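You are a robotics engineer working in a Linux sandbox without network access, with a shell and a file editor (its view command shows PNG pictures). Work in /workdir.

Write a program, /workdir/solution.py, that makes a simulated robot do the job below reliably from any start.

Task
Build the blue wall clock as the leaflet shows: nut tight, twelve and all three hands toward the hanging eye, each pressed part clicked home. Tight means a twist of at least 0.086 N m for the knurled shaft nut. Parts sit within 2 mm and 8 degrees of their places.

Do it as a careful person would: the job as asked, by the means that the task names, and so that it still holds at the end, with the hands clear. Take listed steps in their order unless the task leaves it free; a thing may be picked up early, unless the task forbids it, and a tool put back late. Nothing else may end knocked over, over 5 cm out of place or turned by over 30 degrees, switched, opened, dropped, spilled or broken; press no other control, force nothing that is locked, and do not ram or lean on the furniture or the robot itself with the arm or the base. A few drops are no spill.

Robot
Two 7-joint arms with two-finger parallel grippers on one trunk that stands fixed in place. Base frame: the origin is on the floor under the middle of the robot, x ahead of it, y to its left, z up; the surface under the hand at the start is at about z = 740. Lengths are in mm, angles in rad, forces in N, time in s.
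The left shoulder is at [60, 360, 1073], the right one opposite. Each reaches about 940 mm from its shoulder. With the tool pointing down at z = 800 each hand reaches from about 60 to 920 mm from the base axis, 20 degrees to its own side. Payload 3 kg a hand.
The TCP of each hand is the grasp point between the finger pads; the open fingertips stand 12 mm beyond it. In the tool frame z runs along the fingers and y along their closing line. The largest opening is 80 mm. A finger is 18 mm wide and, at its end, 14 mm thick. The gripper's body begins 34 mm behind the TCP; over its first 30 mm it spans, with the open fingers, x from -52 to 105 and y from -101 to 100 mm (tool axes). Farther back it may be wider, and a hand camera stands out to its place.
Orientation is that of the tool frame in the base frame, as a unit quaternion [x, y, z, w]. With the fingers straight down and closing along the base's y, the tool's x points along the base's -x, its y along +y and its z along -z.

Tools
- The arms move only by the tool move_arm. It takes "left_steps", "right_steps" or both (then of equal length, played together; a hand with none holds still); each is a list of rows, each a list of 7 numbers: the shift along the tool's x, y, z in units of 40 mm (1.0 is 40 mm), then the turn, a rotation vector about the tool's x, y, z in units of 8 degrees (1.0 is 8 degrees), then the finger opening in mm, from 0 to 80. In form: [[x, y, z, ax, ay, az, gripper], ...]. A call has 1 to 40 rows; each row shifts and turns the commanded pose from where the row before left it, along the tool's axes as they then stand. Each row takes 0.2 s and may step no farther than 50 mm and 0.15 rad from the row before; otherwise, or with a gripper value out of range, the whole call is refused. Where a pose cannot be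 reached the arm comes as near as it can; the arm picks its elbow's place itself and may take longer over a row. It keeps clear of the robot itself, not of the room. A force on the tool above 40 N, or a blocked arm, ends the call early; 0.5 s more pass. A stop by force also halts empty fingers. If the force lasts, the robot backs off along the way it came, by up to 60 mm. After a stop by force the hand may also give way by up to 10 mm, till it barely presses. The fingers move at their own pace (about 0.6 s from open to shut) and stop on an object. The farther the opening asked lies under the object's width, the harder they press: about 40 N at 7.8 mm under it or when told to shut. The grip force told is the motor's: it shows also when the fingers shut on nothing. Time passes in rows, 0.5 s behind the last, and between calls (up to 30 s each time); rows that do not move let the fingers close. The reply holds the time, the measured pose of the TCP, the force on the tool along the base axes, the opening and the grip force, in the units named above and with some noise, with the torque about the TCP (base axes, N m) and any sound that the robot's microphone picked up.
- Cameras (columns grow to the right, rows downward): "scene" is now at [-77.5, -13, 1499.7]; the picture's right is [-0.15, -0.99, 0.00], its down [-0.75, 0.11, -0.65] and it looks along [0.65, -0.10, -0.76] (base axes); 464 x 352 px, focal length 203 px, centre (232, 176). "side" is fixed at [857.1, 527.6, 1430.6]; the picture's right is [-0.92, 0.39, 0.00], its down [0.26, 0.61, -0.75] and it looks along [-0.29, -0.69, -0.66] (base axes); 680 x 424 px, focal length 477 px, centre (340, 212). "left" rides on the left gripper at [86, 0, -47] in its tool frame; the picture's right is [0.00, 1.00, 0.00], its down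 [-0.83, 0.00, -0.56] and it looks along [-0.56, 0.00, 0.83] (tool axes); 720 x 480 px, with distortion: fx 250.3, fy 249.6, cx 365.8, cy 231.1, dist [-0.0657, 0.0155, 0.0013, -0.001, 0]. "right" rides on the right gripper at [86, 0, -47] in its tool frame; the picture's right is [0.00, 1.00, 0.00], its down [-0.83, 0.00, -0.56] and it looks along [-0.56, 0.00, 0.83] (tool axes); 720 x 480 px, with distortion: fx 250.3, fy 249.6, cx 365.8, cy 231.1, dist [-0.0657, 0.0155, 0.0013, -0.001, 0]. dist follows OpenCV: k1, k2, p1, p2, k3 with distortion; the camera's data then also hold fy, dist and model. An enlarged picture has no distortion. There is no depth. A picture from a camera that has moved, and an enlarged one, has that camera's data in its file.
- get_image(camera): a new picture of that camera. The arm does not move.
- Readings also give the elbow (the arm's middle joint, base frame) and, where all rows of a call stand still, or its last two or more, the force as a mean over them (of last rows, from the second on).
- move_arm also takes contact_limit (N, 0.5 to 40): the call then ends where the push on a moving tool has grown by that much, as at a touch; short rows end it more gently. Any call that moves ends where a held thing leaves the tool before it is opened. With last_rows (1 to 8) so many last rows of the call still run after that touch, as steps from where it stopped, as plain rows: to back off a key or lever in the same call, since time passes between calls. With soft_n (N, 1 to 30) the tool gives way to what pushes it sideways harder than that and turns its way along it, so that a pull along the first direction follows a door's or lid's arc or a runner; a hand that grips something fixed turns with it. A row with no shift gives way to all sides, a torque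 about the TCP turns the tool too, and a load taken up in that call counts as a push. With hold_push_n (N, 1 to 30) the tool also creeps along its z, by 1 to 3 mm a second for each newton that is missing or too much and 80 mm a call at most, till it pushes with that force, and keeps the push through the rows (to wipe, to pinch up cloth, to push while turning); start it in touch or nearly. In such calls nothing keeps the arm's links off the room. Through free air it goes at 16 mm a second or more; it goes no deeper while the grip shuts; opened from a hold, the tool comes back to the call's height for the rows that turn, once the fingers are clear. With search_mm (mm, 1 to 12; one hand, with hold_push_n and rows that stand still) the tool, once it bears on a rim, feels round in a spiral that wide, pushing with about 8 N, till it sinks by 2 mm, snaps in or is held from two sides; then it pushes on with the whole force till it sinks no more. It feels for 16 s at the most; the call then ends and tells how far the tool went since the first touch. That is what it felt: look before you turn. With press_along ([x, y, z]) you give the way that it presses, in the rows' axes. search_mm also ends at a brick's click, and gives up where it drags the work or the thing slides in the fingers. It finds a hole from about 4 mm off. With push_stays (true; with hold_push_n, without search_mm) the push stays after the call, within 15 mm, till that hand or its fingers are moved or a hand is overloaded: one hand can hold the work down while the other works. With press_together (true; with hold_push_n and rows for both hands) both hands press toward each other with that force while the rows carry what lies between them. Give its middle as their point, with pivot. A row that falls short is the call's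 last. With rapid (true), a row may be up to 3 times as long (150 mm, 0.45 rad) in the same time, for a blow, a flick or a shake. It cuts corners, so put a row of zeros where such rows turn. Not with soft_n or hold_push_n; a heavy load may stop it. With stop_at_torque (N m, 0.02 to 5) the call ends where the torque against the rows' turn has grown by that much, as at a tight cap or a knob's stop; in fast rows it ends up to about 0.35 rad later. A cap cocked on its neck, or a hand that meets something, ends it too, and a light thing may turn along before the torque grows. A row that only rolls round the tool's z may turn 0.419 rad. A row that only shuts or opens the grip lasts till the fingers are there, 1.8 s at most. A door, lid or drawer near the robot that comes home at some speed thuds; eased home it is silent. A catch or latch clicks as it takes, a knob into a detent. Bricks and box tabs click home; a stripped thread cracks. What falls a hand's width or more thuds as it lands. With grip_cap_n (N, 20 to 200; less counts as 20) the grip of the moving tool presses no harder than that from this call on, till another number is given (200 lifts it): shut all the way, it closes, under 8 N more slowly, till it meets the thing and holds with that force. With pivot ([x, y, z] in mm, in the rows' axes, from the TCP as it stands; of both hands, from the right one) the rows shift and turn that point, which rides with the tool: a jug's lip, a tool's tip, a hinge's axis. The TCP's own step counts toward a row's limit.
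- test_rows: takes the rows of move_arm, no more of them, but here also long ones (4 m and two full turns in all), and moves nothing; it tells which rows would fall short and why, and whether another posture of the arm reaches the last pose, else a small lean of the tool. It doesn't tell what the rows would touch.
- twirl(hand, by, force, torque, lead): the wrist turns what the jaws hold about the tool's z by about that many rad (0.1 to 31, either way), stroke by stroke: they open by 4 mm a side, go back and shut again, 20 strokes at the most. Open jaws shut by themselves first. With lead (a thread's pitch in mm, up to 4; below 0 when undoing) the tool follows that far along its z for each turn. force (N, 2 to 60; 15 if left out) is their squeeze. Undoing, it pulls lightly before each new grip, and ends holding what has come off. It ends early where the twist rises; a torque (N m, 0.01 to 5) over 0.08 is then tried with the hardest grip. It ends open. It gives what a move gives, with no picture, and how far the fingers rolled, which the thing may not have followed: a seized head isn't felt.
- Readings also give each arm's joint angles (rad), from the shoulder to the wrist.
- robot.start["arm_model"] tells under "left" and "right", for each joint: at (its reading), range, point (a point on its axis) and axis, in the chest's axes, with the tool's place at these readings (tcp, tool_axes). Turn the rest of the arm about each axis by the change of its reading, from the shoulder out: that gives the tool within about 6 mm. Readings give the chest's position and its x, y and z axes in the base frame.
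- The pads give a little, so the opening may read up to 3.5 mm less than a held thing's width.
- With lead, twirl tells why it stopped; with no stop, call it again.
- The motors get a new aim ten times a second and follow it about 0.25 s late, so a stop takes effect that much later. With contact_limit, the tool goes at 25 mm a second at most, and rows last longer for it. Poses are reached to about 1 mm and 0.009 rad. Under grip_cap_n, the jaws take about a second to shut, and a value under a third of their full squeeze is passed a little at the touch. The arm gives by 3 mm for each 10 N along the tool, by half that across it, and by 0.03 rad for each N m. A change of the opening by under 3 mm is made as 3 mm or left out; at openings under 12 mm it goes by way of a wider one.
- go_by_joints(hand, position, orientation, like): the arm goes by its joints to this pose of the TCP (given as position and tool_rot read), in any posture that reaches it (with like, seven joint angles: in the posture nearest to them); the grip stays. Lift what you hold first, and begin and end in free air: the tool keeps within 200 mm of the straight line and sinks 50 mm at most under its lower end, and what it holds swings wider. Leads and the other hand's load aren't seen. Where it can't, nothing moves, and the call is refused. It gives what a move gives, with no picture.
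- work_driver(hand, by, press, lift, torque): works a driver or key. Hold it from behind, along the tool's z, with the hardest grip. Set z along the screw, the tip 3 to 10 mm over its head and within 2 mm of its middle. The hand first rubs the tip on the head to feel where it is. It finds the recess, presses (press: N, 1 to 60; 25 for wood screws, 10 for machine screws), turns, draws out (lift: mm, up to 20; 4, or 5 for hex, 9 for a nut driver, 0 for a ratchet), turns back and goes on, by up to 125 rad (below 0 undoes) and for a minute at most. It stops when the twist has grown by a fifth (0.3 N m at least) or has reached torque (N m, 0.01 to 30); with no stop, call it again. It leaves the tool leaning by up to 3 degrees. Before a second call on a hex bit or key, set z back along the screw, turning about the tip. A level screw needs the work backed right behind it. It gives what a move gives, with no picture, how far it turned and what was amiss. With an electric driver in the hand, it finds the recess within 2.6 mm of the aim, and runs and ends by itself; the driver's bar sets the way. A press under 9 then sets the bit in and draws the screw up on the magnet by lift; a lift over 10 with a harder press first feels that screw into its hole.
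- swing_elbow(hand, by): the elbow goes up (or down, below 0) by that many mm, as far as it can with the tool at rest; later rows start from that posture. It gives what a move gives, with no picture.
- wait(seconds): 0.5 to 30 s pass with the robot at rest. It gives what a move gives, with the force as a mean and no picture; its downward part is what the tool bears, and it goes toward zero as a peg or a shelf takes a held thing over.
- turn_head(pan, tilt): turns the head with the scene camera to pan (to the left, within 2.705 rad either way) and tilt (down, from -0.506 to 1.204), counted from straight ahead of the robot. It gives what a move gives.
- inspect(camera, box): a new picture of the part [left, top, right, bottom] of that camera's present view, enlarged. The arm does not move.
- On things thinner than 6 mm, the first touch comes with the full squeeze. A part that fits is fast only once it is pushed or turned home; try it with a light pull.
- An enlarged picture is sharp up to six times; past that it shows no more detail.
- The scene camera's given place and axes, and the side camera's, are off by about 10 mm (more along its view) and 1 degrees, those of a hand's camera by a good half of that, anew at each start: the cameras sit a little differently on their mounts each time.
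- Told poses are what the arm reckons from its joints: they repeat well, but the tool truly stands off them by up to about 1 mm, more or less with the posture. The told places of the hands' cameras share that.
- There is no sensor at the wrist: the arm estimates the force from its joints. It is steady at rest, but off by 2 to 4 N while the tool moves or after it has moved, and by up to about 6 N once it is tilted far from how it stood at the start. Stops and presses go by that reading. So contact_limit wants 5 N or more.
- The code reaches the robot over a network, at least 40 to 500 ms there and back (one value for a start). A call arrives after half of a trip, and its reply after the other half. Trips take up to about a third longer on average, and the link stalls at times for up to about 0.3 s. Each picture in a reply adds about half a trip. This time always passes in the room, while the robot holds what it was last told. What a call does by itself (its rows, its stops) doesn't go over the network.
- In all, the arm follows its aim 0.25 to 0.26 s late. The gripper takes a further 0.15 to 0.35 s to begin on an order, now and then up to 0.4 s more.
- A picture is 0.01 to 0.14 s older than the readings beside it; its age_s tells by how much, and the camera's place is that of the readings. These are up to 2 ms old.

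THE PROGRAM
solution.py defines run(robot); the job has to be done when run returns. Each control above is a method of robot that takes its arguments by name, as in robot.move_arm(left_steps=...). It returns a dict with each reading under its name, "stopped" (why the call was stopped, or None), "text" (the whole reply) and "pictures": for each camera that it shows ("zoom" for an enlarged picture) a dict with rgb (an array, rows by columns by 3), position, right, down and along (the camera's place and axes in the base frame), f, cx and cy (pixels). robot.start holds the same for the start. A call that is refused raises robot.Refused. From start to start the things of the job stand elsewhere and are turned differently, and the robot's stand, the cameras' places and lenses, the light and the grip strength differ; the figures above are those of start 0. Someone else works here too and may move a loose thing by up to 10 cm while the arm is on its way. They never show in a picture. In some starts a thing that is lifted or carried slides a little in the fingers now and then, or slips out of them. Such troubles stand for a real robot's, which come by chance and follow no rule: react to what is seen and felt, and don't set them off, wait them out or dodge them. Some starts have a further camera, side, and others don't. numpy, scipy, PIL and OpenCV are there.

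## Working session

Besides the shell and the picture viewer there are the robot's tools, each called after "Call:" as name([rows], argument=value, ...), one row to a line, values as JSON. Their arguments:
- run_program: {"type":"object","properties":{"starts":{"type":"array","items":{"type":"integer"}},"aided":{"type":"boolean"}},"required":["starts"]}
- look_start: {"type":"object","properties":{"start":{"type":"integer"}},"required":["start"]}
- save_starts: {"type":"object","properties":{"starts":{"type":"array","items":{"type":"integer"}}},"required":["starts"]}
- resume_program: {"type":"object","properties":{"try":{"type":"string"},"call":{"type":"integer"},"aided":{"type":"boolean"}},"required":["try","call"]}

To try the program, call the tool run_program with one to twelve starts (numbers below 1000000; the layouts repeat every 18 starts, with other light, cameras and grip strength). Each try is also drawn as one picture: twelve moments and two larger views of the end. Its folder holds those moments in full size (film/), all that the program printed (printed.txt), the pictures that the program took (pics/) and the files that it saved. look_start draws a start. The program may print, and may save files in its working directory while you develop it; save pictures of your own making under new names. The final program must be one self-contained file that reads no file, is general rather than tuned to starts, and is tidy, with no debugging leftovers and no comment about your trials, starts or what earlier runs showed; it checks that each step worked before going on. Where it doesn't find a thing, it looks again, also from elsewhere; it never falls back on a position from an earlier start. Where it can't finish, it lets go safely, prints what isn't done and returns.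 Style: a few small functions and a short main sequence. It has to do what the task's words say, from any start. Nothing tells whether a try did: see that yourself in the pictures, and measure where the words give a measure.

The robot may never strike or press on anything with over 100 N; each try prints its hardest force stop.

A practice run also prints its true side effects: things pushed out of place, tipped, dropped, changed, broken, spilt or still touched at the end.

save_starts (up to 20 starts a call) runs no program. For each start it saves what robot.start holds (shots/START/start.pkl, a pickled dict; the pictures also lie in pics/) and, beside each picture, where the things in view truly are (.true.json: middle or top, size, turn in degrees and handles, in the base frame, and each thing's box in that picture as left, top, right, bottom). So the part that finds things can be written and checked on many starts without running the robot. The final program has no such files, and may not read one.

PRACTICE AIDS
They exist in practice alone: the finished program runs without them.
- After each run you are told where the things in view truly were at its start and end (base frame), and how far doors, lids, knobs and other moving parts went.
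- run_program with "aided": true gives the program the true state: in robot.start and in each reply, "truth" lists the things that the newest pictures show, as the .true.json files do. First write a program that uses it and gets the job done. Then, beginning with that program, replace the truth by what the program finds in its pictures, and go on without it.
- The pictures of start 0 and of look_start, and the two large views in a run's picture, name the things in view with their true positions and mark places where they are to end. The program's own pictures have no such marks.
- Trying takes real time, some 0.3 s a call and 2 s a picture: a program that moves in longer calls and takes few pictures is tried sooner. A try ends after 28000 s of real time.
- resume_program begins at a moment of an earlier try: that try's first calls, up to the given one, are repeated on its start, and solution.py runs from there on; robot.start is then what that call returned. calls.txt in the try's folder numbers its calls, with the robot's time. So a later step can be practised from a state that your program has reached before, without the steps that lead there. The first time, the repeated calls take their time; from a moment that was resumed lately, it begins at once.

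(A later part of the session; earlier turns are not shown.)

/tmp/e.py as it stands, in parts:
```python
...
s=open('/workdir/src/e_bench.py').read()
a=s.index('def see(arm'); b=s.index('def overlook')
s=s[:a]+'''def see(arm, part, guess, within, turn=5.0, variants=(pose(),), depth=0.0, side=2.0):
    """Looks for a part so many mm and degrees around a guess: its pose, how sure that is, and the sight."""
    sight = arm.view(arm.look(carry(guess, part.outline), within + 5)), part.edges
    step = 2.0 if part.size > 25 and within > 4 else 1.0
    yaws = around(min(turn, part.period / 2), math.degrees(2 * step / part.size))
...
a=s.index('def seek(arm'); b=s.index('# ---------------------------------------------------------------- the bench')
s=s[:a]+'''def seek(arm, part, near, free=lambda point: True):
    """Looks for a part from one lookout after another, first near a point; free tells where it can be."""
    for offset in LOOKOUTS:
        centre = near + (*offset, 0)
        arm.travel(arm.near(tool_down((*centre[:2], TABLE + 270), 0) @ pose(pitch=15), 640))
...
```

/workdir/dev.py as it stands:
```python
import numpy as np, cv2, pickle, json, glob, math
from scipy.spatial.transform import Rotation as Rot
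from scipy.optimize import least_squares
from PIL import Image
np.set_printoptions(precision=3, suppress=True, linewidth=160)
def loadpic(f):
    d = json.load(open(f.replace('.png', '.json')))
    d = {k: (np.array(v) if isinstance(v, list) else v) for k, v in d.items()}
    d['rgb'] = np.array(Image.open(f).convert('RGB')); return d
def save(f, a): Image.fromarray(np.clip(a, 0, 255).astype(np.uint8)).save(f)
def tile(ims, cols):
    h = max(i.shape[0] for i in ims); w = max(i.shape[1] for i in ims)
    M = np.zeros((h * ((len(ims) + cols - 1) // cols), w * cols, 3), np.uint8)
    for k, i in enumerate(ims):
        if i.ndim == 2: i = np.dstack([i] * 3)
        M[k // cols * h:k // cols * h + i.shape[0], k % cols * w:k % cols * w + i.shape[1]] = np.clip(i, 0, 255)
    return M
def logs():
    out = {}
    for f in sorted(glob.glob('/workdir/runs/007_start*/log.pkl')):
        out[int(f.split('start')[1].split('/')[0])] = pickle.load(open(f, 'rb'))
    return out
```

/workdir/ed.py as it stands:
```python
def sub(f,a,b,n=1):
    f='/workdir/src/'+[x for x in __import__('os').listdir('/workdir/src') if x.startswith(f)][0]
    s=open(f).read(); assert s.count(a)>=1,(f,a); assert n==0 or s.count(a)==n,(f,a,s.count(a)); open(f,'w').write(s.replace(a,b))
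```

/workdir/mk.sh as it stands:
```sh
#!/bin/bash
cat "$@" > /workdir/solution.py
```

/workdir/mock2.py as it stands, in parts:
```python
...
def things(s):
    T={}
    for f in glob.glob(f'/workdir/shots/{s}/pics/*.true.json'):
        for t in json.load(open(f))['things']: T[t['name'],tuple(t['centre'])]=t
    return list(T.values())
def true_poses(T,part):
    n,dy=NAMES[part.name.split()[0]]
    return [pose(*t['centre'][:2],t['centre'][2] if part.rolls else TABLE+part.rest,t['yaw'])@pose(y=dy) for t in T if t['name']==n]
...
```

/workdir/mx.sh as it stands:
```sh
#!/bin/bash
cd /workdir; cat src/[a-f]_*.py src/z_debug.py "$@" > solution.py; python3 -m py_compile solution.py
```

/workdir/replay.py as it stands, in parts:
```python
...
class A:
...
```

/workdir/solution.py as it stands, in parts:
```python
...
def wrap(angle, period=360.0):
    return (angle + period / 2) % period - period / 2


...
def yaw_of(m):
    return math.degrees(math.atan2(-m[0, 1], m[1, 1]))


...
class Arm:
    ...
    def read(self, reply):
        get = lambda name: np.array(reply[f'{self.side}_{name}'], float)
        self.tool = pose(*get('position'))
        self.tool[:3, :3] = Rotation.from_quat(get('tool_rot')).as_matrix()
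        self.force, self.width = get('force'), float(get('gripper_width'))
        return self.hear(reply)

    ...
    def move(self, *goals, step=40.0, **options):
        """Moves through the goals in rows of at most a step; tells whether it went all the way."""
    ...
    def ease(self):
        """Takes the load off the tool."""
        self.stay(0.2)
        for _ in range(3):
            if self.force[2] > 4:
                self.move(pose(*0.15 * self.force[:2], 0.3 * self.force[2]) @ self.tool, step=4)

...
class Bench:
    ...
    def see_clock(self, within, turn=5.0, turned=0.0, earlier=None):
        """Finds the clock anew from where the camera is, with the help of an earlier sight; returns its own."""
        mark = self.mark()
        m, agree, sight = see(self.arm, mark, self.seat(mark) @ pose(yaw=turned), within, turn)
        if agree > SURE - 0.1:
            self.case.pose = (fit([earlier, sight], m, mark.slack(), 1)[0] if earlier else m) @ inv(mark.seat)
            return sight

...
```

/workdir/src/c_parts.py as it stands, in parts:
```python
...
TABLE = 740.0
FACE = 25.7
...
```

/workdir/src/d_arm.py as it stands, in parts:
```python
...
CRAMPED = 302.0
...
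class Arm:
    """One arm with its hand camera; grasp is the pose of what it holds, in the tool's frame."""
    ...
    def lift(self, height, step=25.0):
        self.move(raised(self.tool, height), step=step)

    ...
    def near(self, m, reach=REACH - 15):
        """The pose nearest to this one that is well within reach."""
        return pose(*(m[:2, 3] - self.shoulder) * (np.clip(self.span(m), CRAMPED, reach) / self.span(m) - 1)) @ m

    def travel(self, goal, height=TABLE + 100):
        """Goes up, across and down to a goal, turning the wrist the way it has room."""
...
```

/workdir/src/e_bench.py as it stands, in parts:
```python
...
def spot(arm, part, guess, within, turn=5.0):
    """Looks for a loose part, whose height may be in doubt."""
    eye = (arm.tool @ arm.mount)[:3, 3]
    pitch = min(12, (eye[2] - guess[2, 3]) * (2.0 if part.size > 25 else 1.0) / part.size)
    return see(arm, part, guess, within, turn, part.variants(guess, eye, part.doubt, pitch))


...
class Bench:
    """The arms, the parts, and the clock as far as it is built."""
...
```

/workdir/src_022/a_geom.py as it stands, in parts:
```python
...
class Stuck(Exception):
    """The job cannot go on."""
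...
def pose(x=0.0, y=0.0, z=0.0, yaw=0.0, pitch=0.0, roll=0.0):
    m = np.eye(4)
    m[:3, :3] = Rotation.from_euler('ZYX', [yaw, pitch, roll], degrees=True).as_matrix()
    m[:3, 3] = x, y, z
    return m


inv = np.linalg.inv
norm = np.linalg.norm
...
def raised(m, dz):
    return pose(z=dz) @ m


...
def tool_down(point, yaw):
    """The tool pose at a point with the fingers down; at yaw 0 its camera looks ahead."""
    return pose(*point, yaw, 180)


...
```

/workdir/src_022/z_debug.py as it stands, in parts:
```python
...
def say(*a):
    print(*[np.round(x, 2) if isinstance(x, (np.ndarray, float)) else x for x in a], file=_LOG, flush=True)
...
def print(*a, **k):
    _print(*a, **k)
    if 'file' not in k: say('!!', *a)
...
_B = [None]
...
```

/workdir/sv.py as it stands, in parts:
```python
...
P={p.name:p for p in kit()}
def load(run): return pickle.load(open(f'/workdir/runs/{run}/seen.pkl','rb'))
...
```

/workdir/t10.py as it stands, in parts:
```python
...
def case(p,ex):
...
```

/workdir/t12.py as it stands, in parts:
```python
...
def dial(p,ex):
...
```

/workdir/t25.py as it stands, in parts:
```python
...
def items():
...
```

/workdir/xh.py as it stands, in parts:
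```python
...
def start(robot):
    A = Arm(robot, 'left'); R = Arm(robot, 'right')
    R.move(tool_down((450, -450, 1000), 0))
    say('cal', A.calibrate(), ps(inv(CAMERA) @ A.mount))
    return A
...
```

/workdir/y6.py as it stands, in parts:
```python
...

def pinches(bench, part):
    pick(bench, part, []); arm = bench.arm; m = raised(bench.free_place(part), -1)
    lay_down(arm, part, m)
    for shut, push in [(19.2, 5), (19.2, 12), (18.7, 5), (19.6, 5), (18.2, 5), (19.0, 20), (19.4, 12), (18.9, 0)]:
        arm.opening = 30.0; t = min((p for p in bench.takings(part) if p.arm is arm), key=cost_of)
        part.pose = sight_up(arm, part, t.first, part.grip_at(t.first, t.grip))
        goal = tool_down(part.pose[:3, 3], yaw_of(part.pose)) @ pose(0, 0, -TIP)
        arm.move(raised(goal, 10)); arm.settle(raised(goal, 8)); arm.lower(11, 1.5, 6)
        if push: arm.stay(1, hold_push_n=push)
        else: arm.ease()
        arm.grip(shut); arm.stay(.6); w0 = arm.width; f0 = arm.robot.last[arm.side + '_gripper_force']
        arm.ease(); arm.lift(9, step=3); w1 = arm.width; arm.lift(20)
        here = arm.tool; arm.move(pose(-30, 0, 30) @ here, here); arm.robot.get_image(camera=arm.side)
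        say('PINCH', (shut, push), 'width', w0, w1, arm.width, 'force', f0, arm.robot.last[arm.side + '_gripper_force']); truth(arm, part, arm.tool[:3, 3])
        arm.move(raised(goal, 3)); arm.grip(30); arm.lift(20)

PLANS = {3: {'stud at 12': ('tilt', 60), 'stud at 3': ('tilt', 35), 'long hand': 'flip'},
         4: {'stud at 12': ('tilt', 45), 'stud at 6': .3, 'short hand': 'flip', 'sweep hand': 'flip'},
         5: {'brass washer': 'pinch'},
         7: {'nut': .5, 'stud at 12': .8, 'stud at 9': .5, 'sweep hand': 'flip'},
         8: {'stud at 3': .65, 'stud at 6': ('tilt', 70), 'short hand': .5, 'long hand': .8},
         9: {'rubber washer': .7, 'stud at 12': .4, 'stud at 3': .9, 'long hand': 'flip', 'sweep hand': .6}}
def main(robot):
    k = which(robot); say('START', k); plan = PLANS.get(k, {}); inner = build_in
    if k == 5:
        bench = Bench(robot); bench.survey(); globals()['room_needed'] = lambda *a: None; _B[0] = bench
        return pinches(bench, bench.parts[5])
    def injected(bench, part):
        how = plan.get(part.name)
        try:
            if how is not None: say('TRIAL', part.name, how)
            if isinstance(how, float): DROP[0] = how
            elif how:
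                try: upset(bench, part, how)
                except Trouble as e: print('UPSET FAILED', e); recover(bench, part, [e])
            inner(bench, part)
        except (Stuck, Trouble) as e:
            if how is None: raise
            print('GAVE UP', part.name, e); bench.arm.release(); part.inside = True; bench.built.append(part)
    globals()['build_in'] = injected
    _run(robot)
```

```bash
cd /workdir && python3 - <<'E'
from ed import sub
sub('d_','2 * (CRAMPED - span))','3 * (CRAMPED - 15 - span))')
E
cat lib.py; cat > mock3.py <<'E'
"""kinematic dry run with a little world: slips, fallen parts"""
import sys, pickle, json, glob, time, random, traceback
from lib import *
import lib
from mock2 import things, true_poses
G=lib.__dict__
class Robot:
    class Refused(Exception): pass
    def __init__(s,k):
        s.start=pickle.load(open(f'/workdir/shots/{k}/start.pkl','rb')); s.r={a:b for a,b in s.start.items() if a!='pictures'}; s.r.update(text='',stopped=None); s.t=0; s.n=0; s.w={'left':0,'right':0}; s.bad=set(); s.slip=None
    def wait(s,seconds): return dict(s.r)
    def go_by_joints(s,hand,position,orientation,like):
        json.dumps([position,orientation,like]); s.r[hand+'_position']=np.array(position); s.r[hand+'_tool_rot']=orientation; return dict(s.r)
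    def move_arm(s,**kw):
        s.t+=.7; s.n+=1; json.dumps(kw)
        for h in('left','right'):
            rows=kw.get(h+'_steps',[]); assert len(rows)<=40
            cut=random.randrange(len(rows)) if rows and s.slip and len(rows)>3 and norm(np.sum(rows,0)[:3])>1 else None
            for i,row in enumerate(rows):
                assert norm(row[:3])<=1.25 and (norm(row[3:6])*8<=8.59 or not any(row[:5]) and row[5]<3) and 0<=row[6]<=80,row
                q=Rot.from_quat(s.r[h+'_tool_rot']); p=s.r[h+'_position']=np.array(s.r[h+'_position'])+q.apply(np.array(row[:3])*40)
                q=q*Rot.from_rotvec(np.radians(np.array(row[3:6])*8)); s.r[h+'_tool_rot']=q.as_quat(); s.r[h+'_gripper_width']=max(row[6],s.w[h]); s.t+=.2
                if q.as_matrix()[2,2]<-.9:
                    sp=norm(p[:2]-[60,360 if h=='left' else -360])
                    if sp>800 or math.hypot(sp-88,p[2]-866)<205: s.bad.add((h[0],int(sp/5)*5,int(p[2]/10)*10))
                if p[2]<751: s.bad.add(('low',int(p[2])))
                if i==cut:
                    f=s.slip; s.slip=None; f(p); s.w[h]=0; s.r[h+'_gripper_width']=0
                    return dict(s.r,text='left the tool',stopped='left')
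        return dict(s.r,text='heard: snap' if 'search_mm' in kw or 'contact_limit' in kw else '')
def trial(k,seed,p):
    random.seed(seed); BB=[None]; bi=G.setdefault('_bi',Bench.__init__); Bench.__init__=lambda s,r:(BB.__setitem__(0,s),bi(s,r))[1]
    T=things(k); R=Robot(k); out=[]; spin=[0]; W={}
    def seek(arm,part,near,free=lambda p:1):
        part.view=None
        arm.travel(arm.near(tool_down((*near[:2], TABLE + 270), 0) @ pose(pitch=15), 640))
        c=[m for m in ([W[part.name]] if part.name in W else true_poses(T,part)) if free(m[:2,3])]
        if not c: raise Stuck('unseen '+part.name)
        return c[0]
    def see(arm,part,guess,within,turn=5,variants=0,depth=0,side=2):
        assert not(part.name in('case','movement') and BB[0].dial.inside),part.name
        if turn==40: spin[0]+=1; guess=guess@pose(yaw=35 if spin[0]<31 else -10)
        q=0.1 if part.name in W and depth and norm((W[part.name]-guess)[:2,3])>within+3 else 1
        return raised(guess,2-depth if depth else 0),q,(type('V',(),dict(eye=(arm.tool@arm.mount)[:3,3])),None)
    d0=G.setdefault('_dn',G['draw_nearer']); h0=G.setdefault('_ho',G['hand_over']); t0=G.setdefault('_take',Arm.take); r0=G.setdefault('_grip',Arm.grip)
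    def fall(part):
        def f(at):
            n=part.name.split()[0]; lean=random.choice({'stud':[180,90,49],'short':[0,180],'long':[0,180],'sweep':[0,180]}.get(n,[0]))
            z=TABLE+{'stud':4,'battery':7,'dial':4}.get(n,1.4)
            W[part.name]=pose(at[0]+random.uniform(-15,15),at[1]+random.uniform(-15,15),z+25*(norm(at[:2]-BB[0].case.pose[:2,3])<60),random.uniform(0,360),lean); out.append(f'[{n} {lean}]')
        return f
    def take(self,part,grip):
        R.w[self.side]=grip.width; t0(self,part,grip); W.pop(part.name,0)
        out.append(f'{part.name[:3]}{self.side[0].upper()}')
        if random.random()<p and not part.inside: R.slip=fall(part)
    def grip(self,opening,**kw):
        if opening>R.w[self.side]: R.w[self.side]=0
        elif 'grip_cap_n' in kw and not R.w[self.side]: R.w[self.side]=16.3
        if opening>10 and self is BB[0].arm: R.slip=None
        r0(self,opening,**kw)
    def dn(b,s): out.append(f'DRAG'); d0(b,s)
    G.update(clutter=lambda *a:0,seek=seek,see=see,see_in_hand=lambda *a:None,fit=lambda s,m,*a:(m,1),draw_nearer=dn,print=lambda *a:out.append('<'+' '.join(a)[:200]+'>') if 'left the f' not in a[0] else 0); Arm.calibrate=lambda s:True; Arm.take=take; Arm.grip=grip
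    st=G.setdefault('_stay',Arm.stay)
    def stay(self,sec,**kw):
        if 'search_mm' in kw: self.lift(-13 if R.w[self.side]==16.3 else -3)
        st(self,sec,**kw)
    Arm.stay=stay
    try: G['run'](R)
    except Exception: out.append(traceback.format_exc())
    ok='built' in out[-1]
    if not ok or R.bad or V: print(k,seed,f'{R.t:.0f}s',sorted(R.bad)[:6],' '.join(out[-8:] if not V else out))
    return ok
V='-v' in sys.argv
res=[trial(k,s*100+k,.25) for s in range(int(sys.argv[1])) for k in range(18)]
print(sum(res),len(res))
E
./mk.sh src/[a-f]_*.py && timeout 550 python3 -u mock3.py 3 2>&1 | cut -c1-330
```

```text
from dev import *
for _f in sorted(glob.glob('/workdir/src/[a-f]_*.py')): exec(open(_f).read())
NOM = pose(86.2, 0, -47.4); NOM[:3, :3] = Rot.from_euler('zxy', [90, 0, -34.27], degrees=True).as_matrix()
def toolof(e):
    c = e['pic']; m = np.eye(4); m[:3, :3] = Rot.from_matrix(np.c_[c['right'], c['down'], c['along']]).as_matrix() @ NOM[:3, :3].T
    m[:3, 3] = e['rep'][e['arm'] + '_position']; return m
def draw(view, m, model, crop=None, zoom=1):
    im = np.clip(view.rgb, 0, 255).astype(np.uint8).copy()
    E = placed(m, model(carry(inv(m), view.eye)))
    off, st, uv, n = view.edge_offsets(E, 3)
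    x0 = y0 = 0
    if crop is not None:
        x0, y0 = np.maximum(uv.min(0) - crop, 0).astype(int); x1, y1 = (uv.max(0) + crop).astype(int); im = im[y0:y1, x0:x1]
    if im.size == 0: return np.zeros((10, 10, 3), np.uint8)
    if zoom > 20: zoom = zoom / max(im.shape[:2])
    im = cv2.resize(im, None, fx=zoom, fy=zoom, interpolation=cv2.INTER_CUBIC)
    for p, o, s in zip(uv, off, st):
        q = (p - [x0, y0] + .5) * zoom - .5
        cv2.circle(im, tuple(np.round(q * 8).astype(int)), 8, (0, 255, 0) if s > .3 and abs(o) < 1.5 else (255, 0, 255), -1, cv2.LINE_AA, 3)
    return im
def fitparams(items, mk, p0, free, reaches=(8, 4, 3), pfree=(0, 1, 5), show=True, gauge=False):
    """items: list of (pose, [(view, extra)]) ; mk(p, extra)->model; optimise named params and poses"""
    p = dict(p0); poses = [m.copy() for m, _ in items]; k = len(pfree)
    def unpack(x):
        q = dict(p); q.update(zip(free, x)); ms = []
        for i, m in enumerate(poses):
            d = np.zeros(6); d[list(pfree)] = x[len(free) + k * i:len(free) + k * i + k]
            mm = m.copy(); mm[:3, 3] += d[:3]; mm[:3, :3] = Rot.from_rotvec(np.radians(d[3:])).as_matrix() @ m[:3, :3]; ms.append(mm)
        return q, ms
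    for reach in reaches:
        obs = []
        for i, (m, (_, vs)) in enumerate(zip(poses, items)):
            for v, ex in vs:
                eye = carry(inv(m), v.eye); off, st, uv, n = v.edge_offsets(placed(m, mk(p, ex)(eye)), reach)
                obs.append((i, v, ex, eye, uv + off[:, None] * n, n, np.sqrt(st)))
        def f(x):
            q, ms = unpack(x)
            return np.concatenate([((v.pixels(carry(ms[i], mk(q, ex)(eye)[:, :3])) - t) * n).sum(1) * w for i, v, ex, eye, t, n, w in obs] + [.3 * (x - x0)] + ([300 * np.mean([np.r_[m[:3, 3], np.degrees(Rot.from_matrix(m[:3, :3]).as_rotvec())] for m in ms], 0)] if gauge else []))
        x0 = np.r_[[p[a] for a in free], np.zeros(k * len(poses))]
        x = x0.copy(); nfix = len(x0) + (6 if gauge else 0)
        for sc in (reach / 2, reach / 4, reach / 8):
            e = f(x); w = 1 / np.sqrt(1 + (e / sc) ** 2); w[-nfix:] = 1
            r = least_squares(lambda y: f(y) * w, x, max_nfev=3); x = r.x
        p, poses = unpack(r.x)
    if show: print({a: round(float(p[a]), 2) for a in free}, 'med', np.median(np.abs(r.fun)).round(2))
    return p, poses
def views(tag):
    """[(start, view, truth dict)] of the data set"""
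    M = pickle.load(open('/workdir/mounts.pkl', 'rb')); out = []
    for s, (LOG, T) in logs().items():
        for e in LOG:
            if e['tag'] == tag: out.append((s, View(e['pic'], toolof(e) @ M[s, e['arm']]), T))
    return out
def truth(T, name):
    ts = [t for t in T if t['name'] == name]; t = ts[0]
    return pose(*t['centre'][:2], t['foot_top_z'][0], t['yaw'])
def ortho(v, m, z, half, res, grid=10):
    n = int(2 * half / res); g = (np.arange(n) - (n - 1) / 2) * res; X, Y = np.meshgrid(g, -g)
    im = np.clip(v.colours(carry(m, np.stack([X, Y, X * 0 + z], -1))) * 1.3, 0, 255).astype(np.uint8).copy()
    if grid:
        for a in np.arange(-(half // grid), half // grid + 1) * grid:
            for b in np.arange(-(half // grid), half // grid + 1) * grid:
                cv2.circle(im, (round(a / res + (n - 1) / 2), round(b / res + (n - 1) / 2)), 1 if a or b else 3, (0, 255, 0), -1)
    return im
FLIP = pose(pitch=180)
def ps(m):
    r = Rotation.from_matrix(m[:3, :3]).as_euler('ZYX', degrees=True)
    if abs(r[2]) > 90: r = Rotation.from_matrix((m @ pose(pitch=180))[:3, :3]).as_euler('ZYX', degrees=True)
    return '[%.2f %.2f %.2f | %.1f %.1f %.1f]' % (*m[:3, 3], *r)
def getview(run, k):
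    if isinstance(k, str): k = int(sorted(glob.glob(f'/workdir/runs/{run}/o*_{k}.jpg'))[0].split('/o')[-1][:3])
    v = View.__new__(View); v.__dict__.update(pickle.load(open(f'/workdir/runs/{run}/v{k:03d}.pkl', 'rb'))); v.rgb = v.rgb.astype(np.float32); return v
def logged(run, tag):
    import re
    l = [l for l in open(f'/workdir/runs/{run}/log.txt') if l.startswith(tag + ' [')][0]
    return pose(*[float(x) for x in re.findall(r'-?\d+\.\d+', l)[:6]])
2 2 764s [('low', 747), ('low', 748), ('low', 749), ('low', 750)] [sweep 0] DRAG diaL sweR bezR [bezel 0] bezL <The clock is built.>
4 4 890s [('low', 747), ('low', 749), ('low', 750)] [short 180] shoR shoL shoR lonR sweR bezR <The clock is built.>
7 7 761s [('low', 747), ('low', 750)] stuR shoR lonR sweR bezR [bezel 0] bezR <The clock is built.>
9 9 592s [] stuR [stud 180] <stud at 12: it is not seen in its seat> stuR [stud 180] stuR [stud 90] <Stopped: the stud at 12 is not fast in its place. Not done: stud at 12, stud at 3, stud at 6, stud at 9, short hand, long hand, sweep hand, bezel>
10 10 1210s [('low', 747), ('low', 748), ('low', 749), ('low', 750)] lonL sweR [sweep 180] sweL sweR sweL bezR <The clock is built.>
12 12 859s [('low', 748), ('low', 749)] sweR sweL [sweep 180] sweL [sweep 0] sweL bezL <The clock is built.>
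13 13 726s [('low', 748)] stuL shoL lonL sweL bezR [bezel 0] bezR <The clock is built.>
15 15 645s [('low', 747), ('low', 750)] stuR shoR lonR sweR [sweep 0] sweR bezR <The clock is built.>
3 103 907s [('low', 747), ('low', 748), ('low', 749), ('low', 750)] lonR sweR [sweep 180] sweR sweL sweL bezR <The clock is built.>
6 106 775s [('low', 748), ('low', 749)] sweL [sweep 180] sweR sweL [sweep 180] sweL bezR <The clock is built.>
7 107 716s [('low', 747), ('low', 750)] shoL lonL [long 0] <long hand: it is not seen in its seat> lonL sweL bezR <The clock is built.>
8 108 466s [('low', 747), ('low', 750)] [rubber 0] rubL diaL braL nutL stuL [stud 49] <Stopped: unseen stud at 12. Not done: stud at 12, stud at 3, stud at 6, stud at 9, short hand, long hand, sweep hand, bezel>
10 110 990s [('low', 747), ('low', 748), ('low', 749), ('low', 750)] lonR [long 180] lonR lonL [long 0] lonR [long 180] <Stopped: unseen long hand. Not done: long hand, sweep hand, bezel>
11 111 919s [('r', 810, 790), ('r', 810, 800), ('r', 810, 810), ('r', 810, 820)] shoL lonL [long 0] <long hand: it is not seen in its seat> lonL sweR bezR <The clock is built.>
12 112 1087s [('low', 748), ('low', 749)] sweL sweR [sweep 0] sweR [sweep 0] sweR bezR <The clock is built.>
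13 113 983s [('low', 747), ('low', 749), ('low', 750)] [short 180] shoL shoR shoL lonL sweL bezR <The clock is built.>
14 114 810s [('r', 805, 810), ('r', 825, 780), ('r', 825, 790), ('r', 825, 800)] [sweep 0] sweL bezR [bezel 0] bezL [bezel 0] bezL <The clock is built.>
17 117 675s [('low', 747), ('low', 748), ('low', 750)] stuL shoL lonL sweL [sweep 0] sweL bezR <The clock is built.>
3 203 809s [('low', 747), ('low', 750)] stuR shoR lonR [long 0] lonR sweR bezR <The clock is built.>
10 210 750s [('low', 748), ('low', 749)] lonL sweR [sweep 0] sweR bezR [bezel 0] bezR <The clock is built.>
11 211 612s [('r', 810, 790), ('r', 810, 800), ('r', 810, 810), ('r', 810, 820)] stuL shoL [short 0] shoL lonL sweR bezR <The clock is built.>
15 215 799s [('low', 747), ('low', 748), ('low', 750)] lonR sweR bezR [bezel 0] bezR [bezel 0] bezR <The clock is built.>
17 217 85s [] movL batL [battery 0] <Stopped: unseen battery. Not done: battery, rubber washer, dial, brass washer, nut, stud at 12, stud at 3, stud at 6, stud at 9, short hand, long hand, sweep hand, bezel>
50 54
```

```bash
cd /workdir && cat replay.py sv.py | head -70
```

```text
# offline check of sight_up's pieces and seek's spot on stored pictures
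from sv import *
class A:
    def __init__(s,run,e): s.v=vw(run,e); s.tool=e['tool']; s.mount=e['mount']
    def look(s,*a): return None
    def view(s,p): return s.v
if __name__=='__main__':
  for run,call,name,doubt in (('019_start14',29,'battery',6),('019_start14',116,'battery',6),('019_start2',247,'brass washer',22),('019_start14',164,'battery',22)):
    e=[e for e in load(run) if e['call']==call][-1]; p=P[name]; p.doubt=doubt; t0=time.time()
    m,q,_=spot(A(run,e),p,e['guess'],6,12); print(run,call,m[:3,3].round(1),round(math.degrees(math.atan2(m[1,0],m[0,0]))),round(lean_of(m)),round(q,2),round(time.time()-t0,1))
from mock2 import *
import collections
P={p.name:p for p in kit()}
def load(run): return pickle.load(open(f'/workdir/runs/{run}/seen.pkl','rb'))
_F={}
def vw(run,e):
    d=f'/workdir/runs/{run}'
    if run not in _F: _F[run]=[(f,json.load(open(f[:-3]+'json'))) for f in sorted(glob.glob(d+'/pics/*zoom.png'),key=lambda f:int(f.split('/')[-1].split('_')[0]))]
    calls=[int(l.split()[0]) for l in open(d+'/calls.txt') if 'inspect' in l]; k=len(_F[run])-len(calls)+calls.index(e['call'])
    f=min((abs(i-k),f) for i,(f,j) in enumerate(_F[run]) if abs(j['f']-e['f'])+abs(j['cx']-e['cx'])+abs(j['cy']-e['cy'])<.2)[1]
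    rgb=np.array(Image.open(f).convert('RGB'))
    return View(dict(rgb=rgb,f=e['f'],cx=e['cx'],cy=e['cy']),e['tool'],e['mount'],e['opening'])
def err(T,e,m=None):
    m=e['m'] if m is None else m; p=P[e['name']]; t=min(true_poses(T,p),key=lambda t:norm((t-m)[:2,3]))
    return norm((t-m)[:2,3]), abs(wrap(math.degrees(math.atan2(m[1,0],m[0,0]))-yaw_of(t),p.period or 1e-3))
if __name__=='__main__':
    R=collections.defaultdict(lambda:([],[]))
    for d in sorted(glob.glob(f'runs/{sys.argv[1]}_start*')):
        run=d.split('/')[1]; s=int(run.split('start')[1]); T=things(s%18)
        for e in load(run):
            if e['kind']=='seek':
                dd,a=err(T,e); R[e['name'].split()[0]][int(dd>8 or a>8)].append(f"{s}#{e['call']}:{e['agree']:.2f}({dd:.0f},{a:.0f})")
    for n,(g,b) in R.items(): print(n,'GOOD',*g); print('     BAD',*b)
```

```bash
cd /workdir && ./mk.sh src/[a-f]_*.py && cat > t35.py <<'E'
from replay import *
for r in (126,127,128,139,141,143):
    run=f'022_start{r}'; S=load(run); st=pickle.load(open(f'runs/{run}/states.pkl','rb'))
    call={t:c for c,t in st}
    for tag,names in (('build_in short hand',['short hand']),('build_in long hand',['long hand','sweep hand']),('build_in sweep hand',['long hand','sweep hand']),('build_in nut',['nut','brass washer'])):
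        e=[e for e in S if e['call']>call[tag] and e['name']=='dial'][0]
        for n in names:
            p=P[n]; p.doubt=22; g=e['m']@pose(z=-FACE)@p.seat
            m,q,_=spot(A(run,e),p,g,6,12); print(r,tag[9:],'->',n,ps(inv(g)@m),round(q,2))
E
timeout 550 python3 -u t35.py
```

```text
126 short hand -> short hand [1.04 -10.66 41.65 | 0.8 -0.9 -8.1] 0.77
126 long hand -> long hand [0.44 -3.53 11.99 | 1.6 1.0 -15.1] 0.76
126 long hand -> sweep hand [-1.16 1.89 -0.50 | 5.3 -9.6 -10.2] 0.34
126 sweep hand -> long hand [0.10 1.38 -3.79 | -0.1 -1.0 0.3] 0.93
126 sweep hand -> sweep hand [-2.75 0.72 -0.62 | 0.2 -13.6 0.9] 0.41
126 nut -> nut [-6.93 6.52 -23.24 | 1.0 -10.6 -13.3] 0.86
126 nut -> brass washer [-0.32 -0.21 -1.51 | -0.0 -0.6 0.4] 1.0
127 short hand -> short hand [0.46 -5.14 19.70 | -3.8 0.0 -1.2] 0.44
127 long hand -> long hand [0.20 -4.17 12.14 | -3.5 -1.8 -12.6] 0.76
127 long hand -> sweep hand [4.24 2.23 -11.49 | 2.0 9.0 10.0] 0.33
127 sweep hand -> long hand [0.20 1.20 -3.78 | -1.1 -11.7 3.1] 0.85
127 sweep hand -> sweep hand [3.46 6.79 -20.60 | -1.2 14.1 0.6] 0.48
127 nut -> nut [-3.94 -5.20 18.04 | 0.1 12.9 -1.2] 0.92
127 nut -> brass washer [0.60 0.83 -2.38 | 0.1 -12.5 2.3] 1.0
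128 short hand -> short hand [0.49 9.44 38.77 | 15.9 13.3 4.6] 0.66
128 long hand -> long hand [-0.04 2.11 7.18 | -0.3 1.1 15.1] 0.64
128 long hand -> sweep hand [0.27 -4.48 -9.36 | 4.9 -0.3 14.3] 0.47
128 sweep hand -> long hand [0.01 0.63 6.86 | -3.7 6.4 -9.9] 0.78
128 sweep hand -> sweep hand [-2.57 -4.48 -11.83 | -1.0 -9.6 10.0] 0.58
128 nut -> nut [0.38 3.98 12.99 | -0.0 12.4 -0.0] 1.0
128 nut -> brass washer [0.06 -0.56 -3.14 | 0.0 0.2 -1.1] 1.0
139 short hand -> short hand [3.26 0.62 -3.11 | 11.8 -3.0 14.0] 0.39
139 long hand -> long hand [0.42 -3.76 11.97 | 0.7 -2.9 -4.7] 0.72
139 long hand -> sweep hand [-2.39 2.25 -7.80 | -0.4 -9.3 -10.9] 0.39
139 sweep hand -> long hand [0.22 0.21 -1.62 | -4.3 6.9 0.2] 1.0
139 sweep hand -> sweep hand [-2.47 -0.38 1.07 | -4.6 -13.7 2.2] 0.38
139 nut -> nut [-0.61 -3.33 11.30 | -0.0 0.1 -0.0] 1.0
139 nut -> brass washer [0.21 0.36 -1.81 | -0.0 -0.4 0.3] 1.0
141 short hand -> short hand [0.36 -7.58 30.21 | -1.3 -10.2 9.0] 0.45
141 long hand -> long hand [-0.30 -2.41 7.24 | 4.9 -6.7 -11.3] 0.74
141 long hand -> sweep hand [-3.63 -8.61 22.23 | -9.2 -8.8 10.9] 0.19
141 sweep hand -> long hand [-0.50 1.17 -4.88 | -0.1 0.5 4.2] 0.93
141 sweep hand -> sweep hand [-3.12 0.41 0.19 | 3.2 -9.1 -9.3] 0.41
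141 nut -> nut [-2.96 -2.82 9.69 | 0.0 -13.7 0.6] 1.0
141 nut -> brass washer [0.02 0.18 -2.66 | -0.0 -1.1 0.9] 1.0
143 short hand -> short hand [0.69 -13.05 32.44 | -0.9 -9.7 8.9] 0.42
143 long hand -> long hand [0.15 -5.49 12.60 | 0.6 -0.7 -12.9] 0.64
143 long hand -> sweep hand [-2.58 1.90 -7.46 | -0.5 -10.0 10.9] 0.33
143 sweep hand -> long hand [0.03 1.70 -4.78 | -0.1 -0.3 1.1] 0.91
143 sweep hand -> sweep hand [-2.60 5.42 -15.99 | -0.0 -10.2 10.4] 0.39
143 nut -> nut [-1.05 -4.85 12.35 | 0.0 -0.1 0.3] 0.94
143 nut -> brass washer [0.15 1.16 -2.03 | 0.2 0.5 16.9] 1.0
```

```bash
cd /workdir && sed -i "s/s.bad.add((h\[0\],int(sp\/5)\*5,int(p\[2\]\/10)\*10))/s.bad.add((h[0],int(sp\/10)*10,'>'.join(f.name for f in traceback.extract_stack()[-7:-3])))/; /p\[2\]<751/d" mock3.py && timeout 550 python3 -u mock3.py 8 2>&1 | cut -c1-250 | grep -v "\[\] "
```

```text
11 111 919s [('r', 810, 'advance>insert>bring_over>move'), ('r', 810, 'advance>insert>turn_to_twelve>move'), ('r', 810, 'build_in>advance>insert>stay'), ('r', 810, 'insert>bring_over>travel>move'), ('r', 810, 'insert>release>ease>stay'), ('r', 810, '
14 114 810s [('r', 800, 'advance>hand_over>travel>move'), ('r', 820, 'advance>pick>grab>move'), ('r', 820, 'advance>pick>lift>move'), ('r', 820, 'grab>sight_up>travel>move'), ('r', 820, 'grab>take>take>stay'), ('r', 820, 'pick>grab>lower>move')] [swe
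11 211 612s [('r', 810, 'advance>insert>bring_over>move'), ('r', 810, 'advance>insert>turn_to_twelve>move'), ('r', 810, 'build_in>advance>insert>stay'), ('r', 810, 'insert>bring_over>travel>move'), ('r', 810, 'insert>release>ease>stay'), ('r', 810, '
11 311 957s [('r', 810, 'advance>insert>bring_over>move'), ('r', 810, 'advance>insert>turn_to_twelve>move'), ('r', 810, 'build_in>advance>insert>stay'), ('r', 810, 'insert>bring_over>travel>move'), ('r', 810, 'insert>release>ease>stay'), ('r', 810, '
17 617 828s [('r', 800, 'use>park>travel>move'), ('r', 820, 'insert>bring_over>travel>move'), ('r', 820, 'use>park>travel>move'), ('r', 840, 'use>park>travel>move'), ('r', 860, 'advance>insert>bring_over>move'), ('r', 860, 'advance>insert>lower>move'
11 711 903s [('l', 810, 'advance>pick>grab>move'), ('l', 810, 'advance>pick>lift>move'), ('l', 810, 'grab>sight_up>travel>move'), ('l', 810, 'grab>take>take>stay'), ('l', 810, 'pick>grab>lower>move'), ('l', 810, 'take>grip>grip>stay')] shoR shoL lonL
14 714 804s [('r', 800, 'use>park>travel>move'), ('r', 810, 'advance>insert>bring_over>move'), ('r', 810, 'advance>insert>lower>move'), ('r', 810, 'insert>bring_over>travel>move'), ('r', 810, 'insert>release>ease>stay'), ('r', 810, 'insert>release>li
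17 717 792s [('r', 800, 'use>park>travel>move'), ('r', 810, 'use>park>travel>move'), ('r', 820, 'advance>insert>bring_over>move'), ('r', 820, 'advance>insert>lower>move'), ('r', 820, 'insert>bring_over>travel>move'), ('r', 820, 'insert>release>ease>s
137 144
```

```bash
cd /workdir && python3 - <<'E'
from ed import sub
sub('e_',"part.stand = pose(*part.pose[:2, 3], TABLE + 19) if part.rest > 15 else None","part.stand = pose(*part.pose[:2, 3], TABLE + 19) if part.rest > 12 else None")
sub('e_',"things += [(other.source, other.margin) for other in self.built[1:] if other.rest > 12]","things += [(other.stand, other.margin) for other in self.parts if other.stand is not None]")
E
sed -i "s/sorted(R.bad)\[:6\]/sorted(R.bad)[-1:]/; s/out\[-8:\]/out[-16:]/" mock3.py; ./mk.sh src/[a-f]_*.py; timeout 550 python3 -u mock3.py 8 2>&1 | cut -c1-250 | grep -v "\[\] "; timeout 200 python3 mock2.py 0 10 11 | cut -c1-200
```

```text
5 5 991s [('r', 820, 'release>grip>grip>stay')] <stud at 6: it is not seen in its seat> stuL stuR stuL stuL shoL [short 180] shoL [short 0] shoL lonL sweL bezR [bezel 0] bezR <The clock is built.>
14 114 810s [('r', 820, 'take>grip>grip>stay')] stuL shoL [short 0] shoL lonL sweL [sweep 0] sweL [sweep 0] sweL bezR [bezel 0] bezL [bezel 0] bezL <The clock is built.>
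17 617 828s [('r', 860, 'release>grip>grip>stay')] [stud 90] stuL [stud 180] stuR stuL stuL stuL [stud 180] <stud at 9: it is not seen in its seat> stuL stuR shoL lonL sweL bezR <The clock is built.>
17 717 792s [('r', 820, 'release>grip>grip>stay')] stuL stuL shoL lonL [long 0] lonL [long 180] lonL [long 180] lonL lonR [long 0] lonL sweL bezR <The clock is built.>
139 144
The clock is built.
0 603s 329 calls span 775 cpu 0 movR92 batR59 rubR81 diaL57 braR88 nutR78 stuR81 stuR47 stuL63 DRAG[-40, 20] diaL53 stuL70 shoR66 lonR58 sweR58 bezR56
The clock is built.
10 606s 337 calls span 775 cpu 0 DRAG[-40, 30] casL60 movL73 batL63 rubL68 diaL53 braL67 nutL66 DRAG[-40, 10] diaL48 stuL67 stuL57 stuL52 stuL57 shoL59 lonL86 sweR99 bezR55
The clock is built.
11 595s 337 calls span 775 cpu 0 movL67 batL63 rubL69 diaL50 braL69 nutL68 DRAG[-40, 20] diaL46 stuL65 stuL57 stuL52 stuL57 shoL60 lonL90 DRAG[-30, -20] diaL43 sweR76 bezR55
```

```bash
cd /workdir && python3 - <<'E'
s=open('y6.py').read()
a=s.index('def pinches'); b=s.index('PLANS =')
s=s[:a]+'''WRONG = [0]
_ttt = turn_to_twelve
def angle(bench, tag):
    arm = bench.arm
    if bench.see_clock(4, 15): say('ANGLE', tag, '%.1f' % wrap(yaw_of(arm.tool @ arm.grasp) - yaw_of(bench.case.pose)))
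def turn_to_twelve(bench, part):
    a = yaw_of(bench.arm.tool); _ttt(bench, part); say('ANGLE turned %.1f' % wrap(yaw_of(bench.arm.tool) - a))
    if WRONG[0]: bench.arm.move(bench.arm.tool @ pose(yaw=WRONG[0]))
_press = Arm.press
def press(self, clicks):
    _press(self, clicks)
    if self.grasp is not None:
        b = _B[0]; angle(b, 'pressed')
        if WRONG[0]: _ttt(b, None); angle(b, 'turned back'); WRONG[0] *= -1
        self.ease(); angle(b, 'eased')
Arm.press = press

'''+s[b:]
a=s.index('PLANS ='); b=s.index('def main')
s=s[:a]+'''PLANS = {3: {'stud at 12': ('tilt', 60), 'stud at 3': ('tilt', 35), 'long hand': 'flip'},
         4: {'stud at 12': ('tilt', 45), 'stud at 6': .3, 'short hand': 'flip', 'sweep hand': 'flip'},
         5: {'movement': .5, 'battery': .6, 'dial': .5, 'bezel': .5},
         7: {'nut': .5, 'stud at 12': .8, 'stud at 9': .5, 'sweep hand': 'flip'},
         8: {'stud at 3': .65, 'stud at 6': ('tilt', 70), 'short hand': .5, 'long hand': .8},
         9: {'rubber washer': .6, 'stud at 12': .4, 'stud at 3': .9, 'long hand': 'flip', 'sweep hand': .6},
         2: {'brass washer': .99, 'nut': .99, 'stud at 12': .99, 'short hand': .99, 'sweep hand': .99, 'bezel': .99},
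         6: {'movement': .99, 'battery': .99, 'rubber washer': .99, 'dial': .99, 'stud at 3': .99, 'long hand': .99}}
'''+s[b:]
a=s.index('    if k == 5:'); b=s.index('    def injected')
s=s[:a]+'    WRONG[0] = 10 * (k == 5)\n'+s[b:]
open('y7.py','w').write(s)
E
./mx.sh y7.py && tail -32 solution.py | head -20
```

```text
    _press(self, clicks)
    if self.grasp is not None:
        b = _B[0]; angle(b, 'pressed')
        if WRONG[0]: _ttt(b, None); angle(b, 'turned back'); WRONG[0] *= -1
        self.ease(); angle(b, 'eased')
Arm.press = press

PLANS = {3: {'stud at 12': ('tilt', 60), 'stud at 3': ('tilt', 35), 'long hand': 'flip'},
         4: {'stud at 12': ('tilt', 45), 'stud at 6': .3, 'short hand': 'flip', 'sweep hand': 'flip'},
         5: {'movement': .5, 'battery': .6, 'dial': .5, 'bezel': .5},
         7: {'nut': .5, 'stud at 12': .8, 'stud at 9': .5, 'sweep hand': 'flip'},
         8: {'stud at 3': .65, 'stud at 6': ('tilt', 70), 'short hand': .5, 'long hand': .8},
         9: {'rubber washer': .6, 'stud at 12': .4, 'stud at 3': .9, 'long hand': 'flip', 'sweep hand': .6},
         2: {'brass washer': .99, 'nut': .99, 'stud at 12': .99, 'short hand': .99, 'sweep hand': .99, 'bezel': .99},
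         6: {'movement': .99, 'battery': .99, 'rubber washer': .99, 'dial': .99, 'stud at 3': .99, 'long hand': .99}}
def main(robot):
    k = which(robot); say('START', k); plan = PLANS.get(k, {}); inner = build_in
    WRONG[0] = 10 * (k == 5)
    def injected(bench, part):
        how = plan.get(part.name)
```

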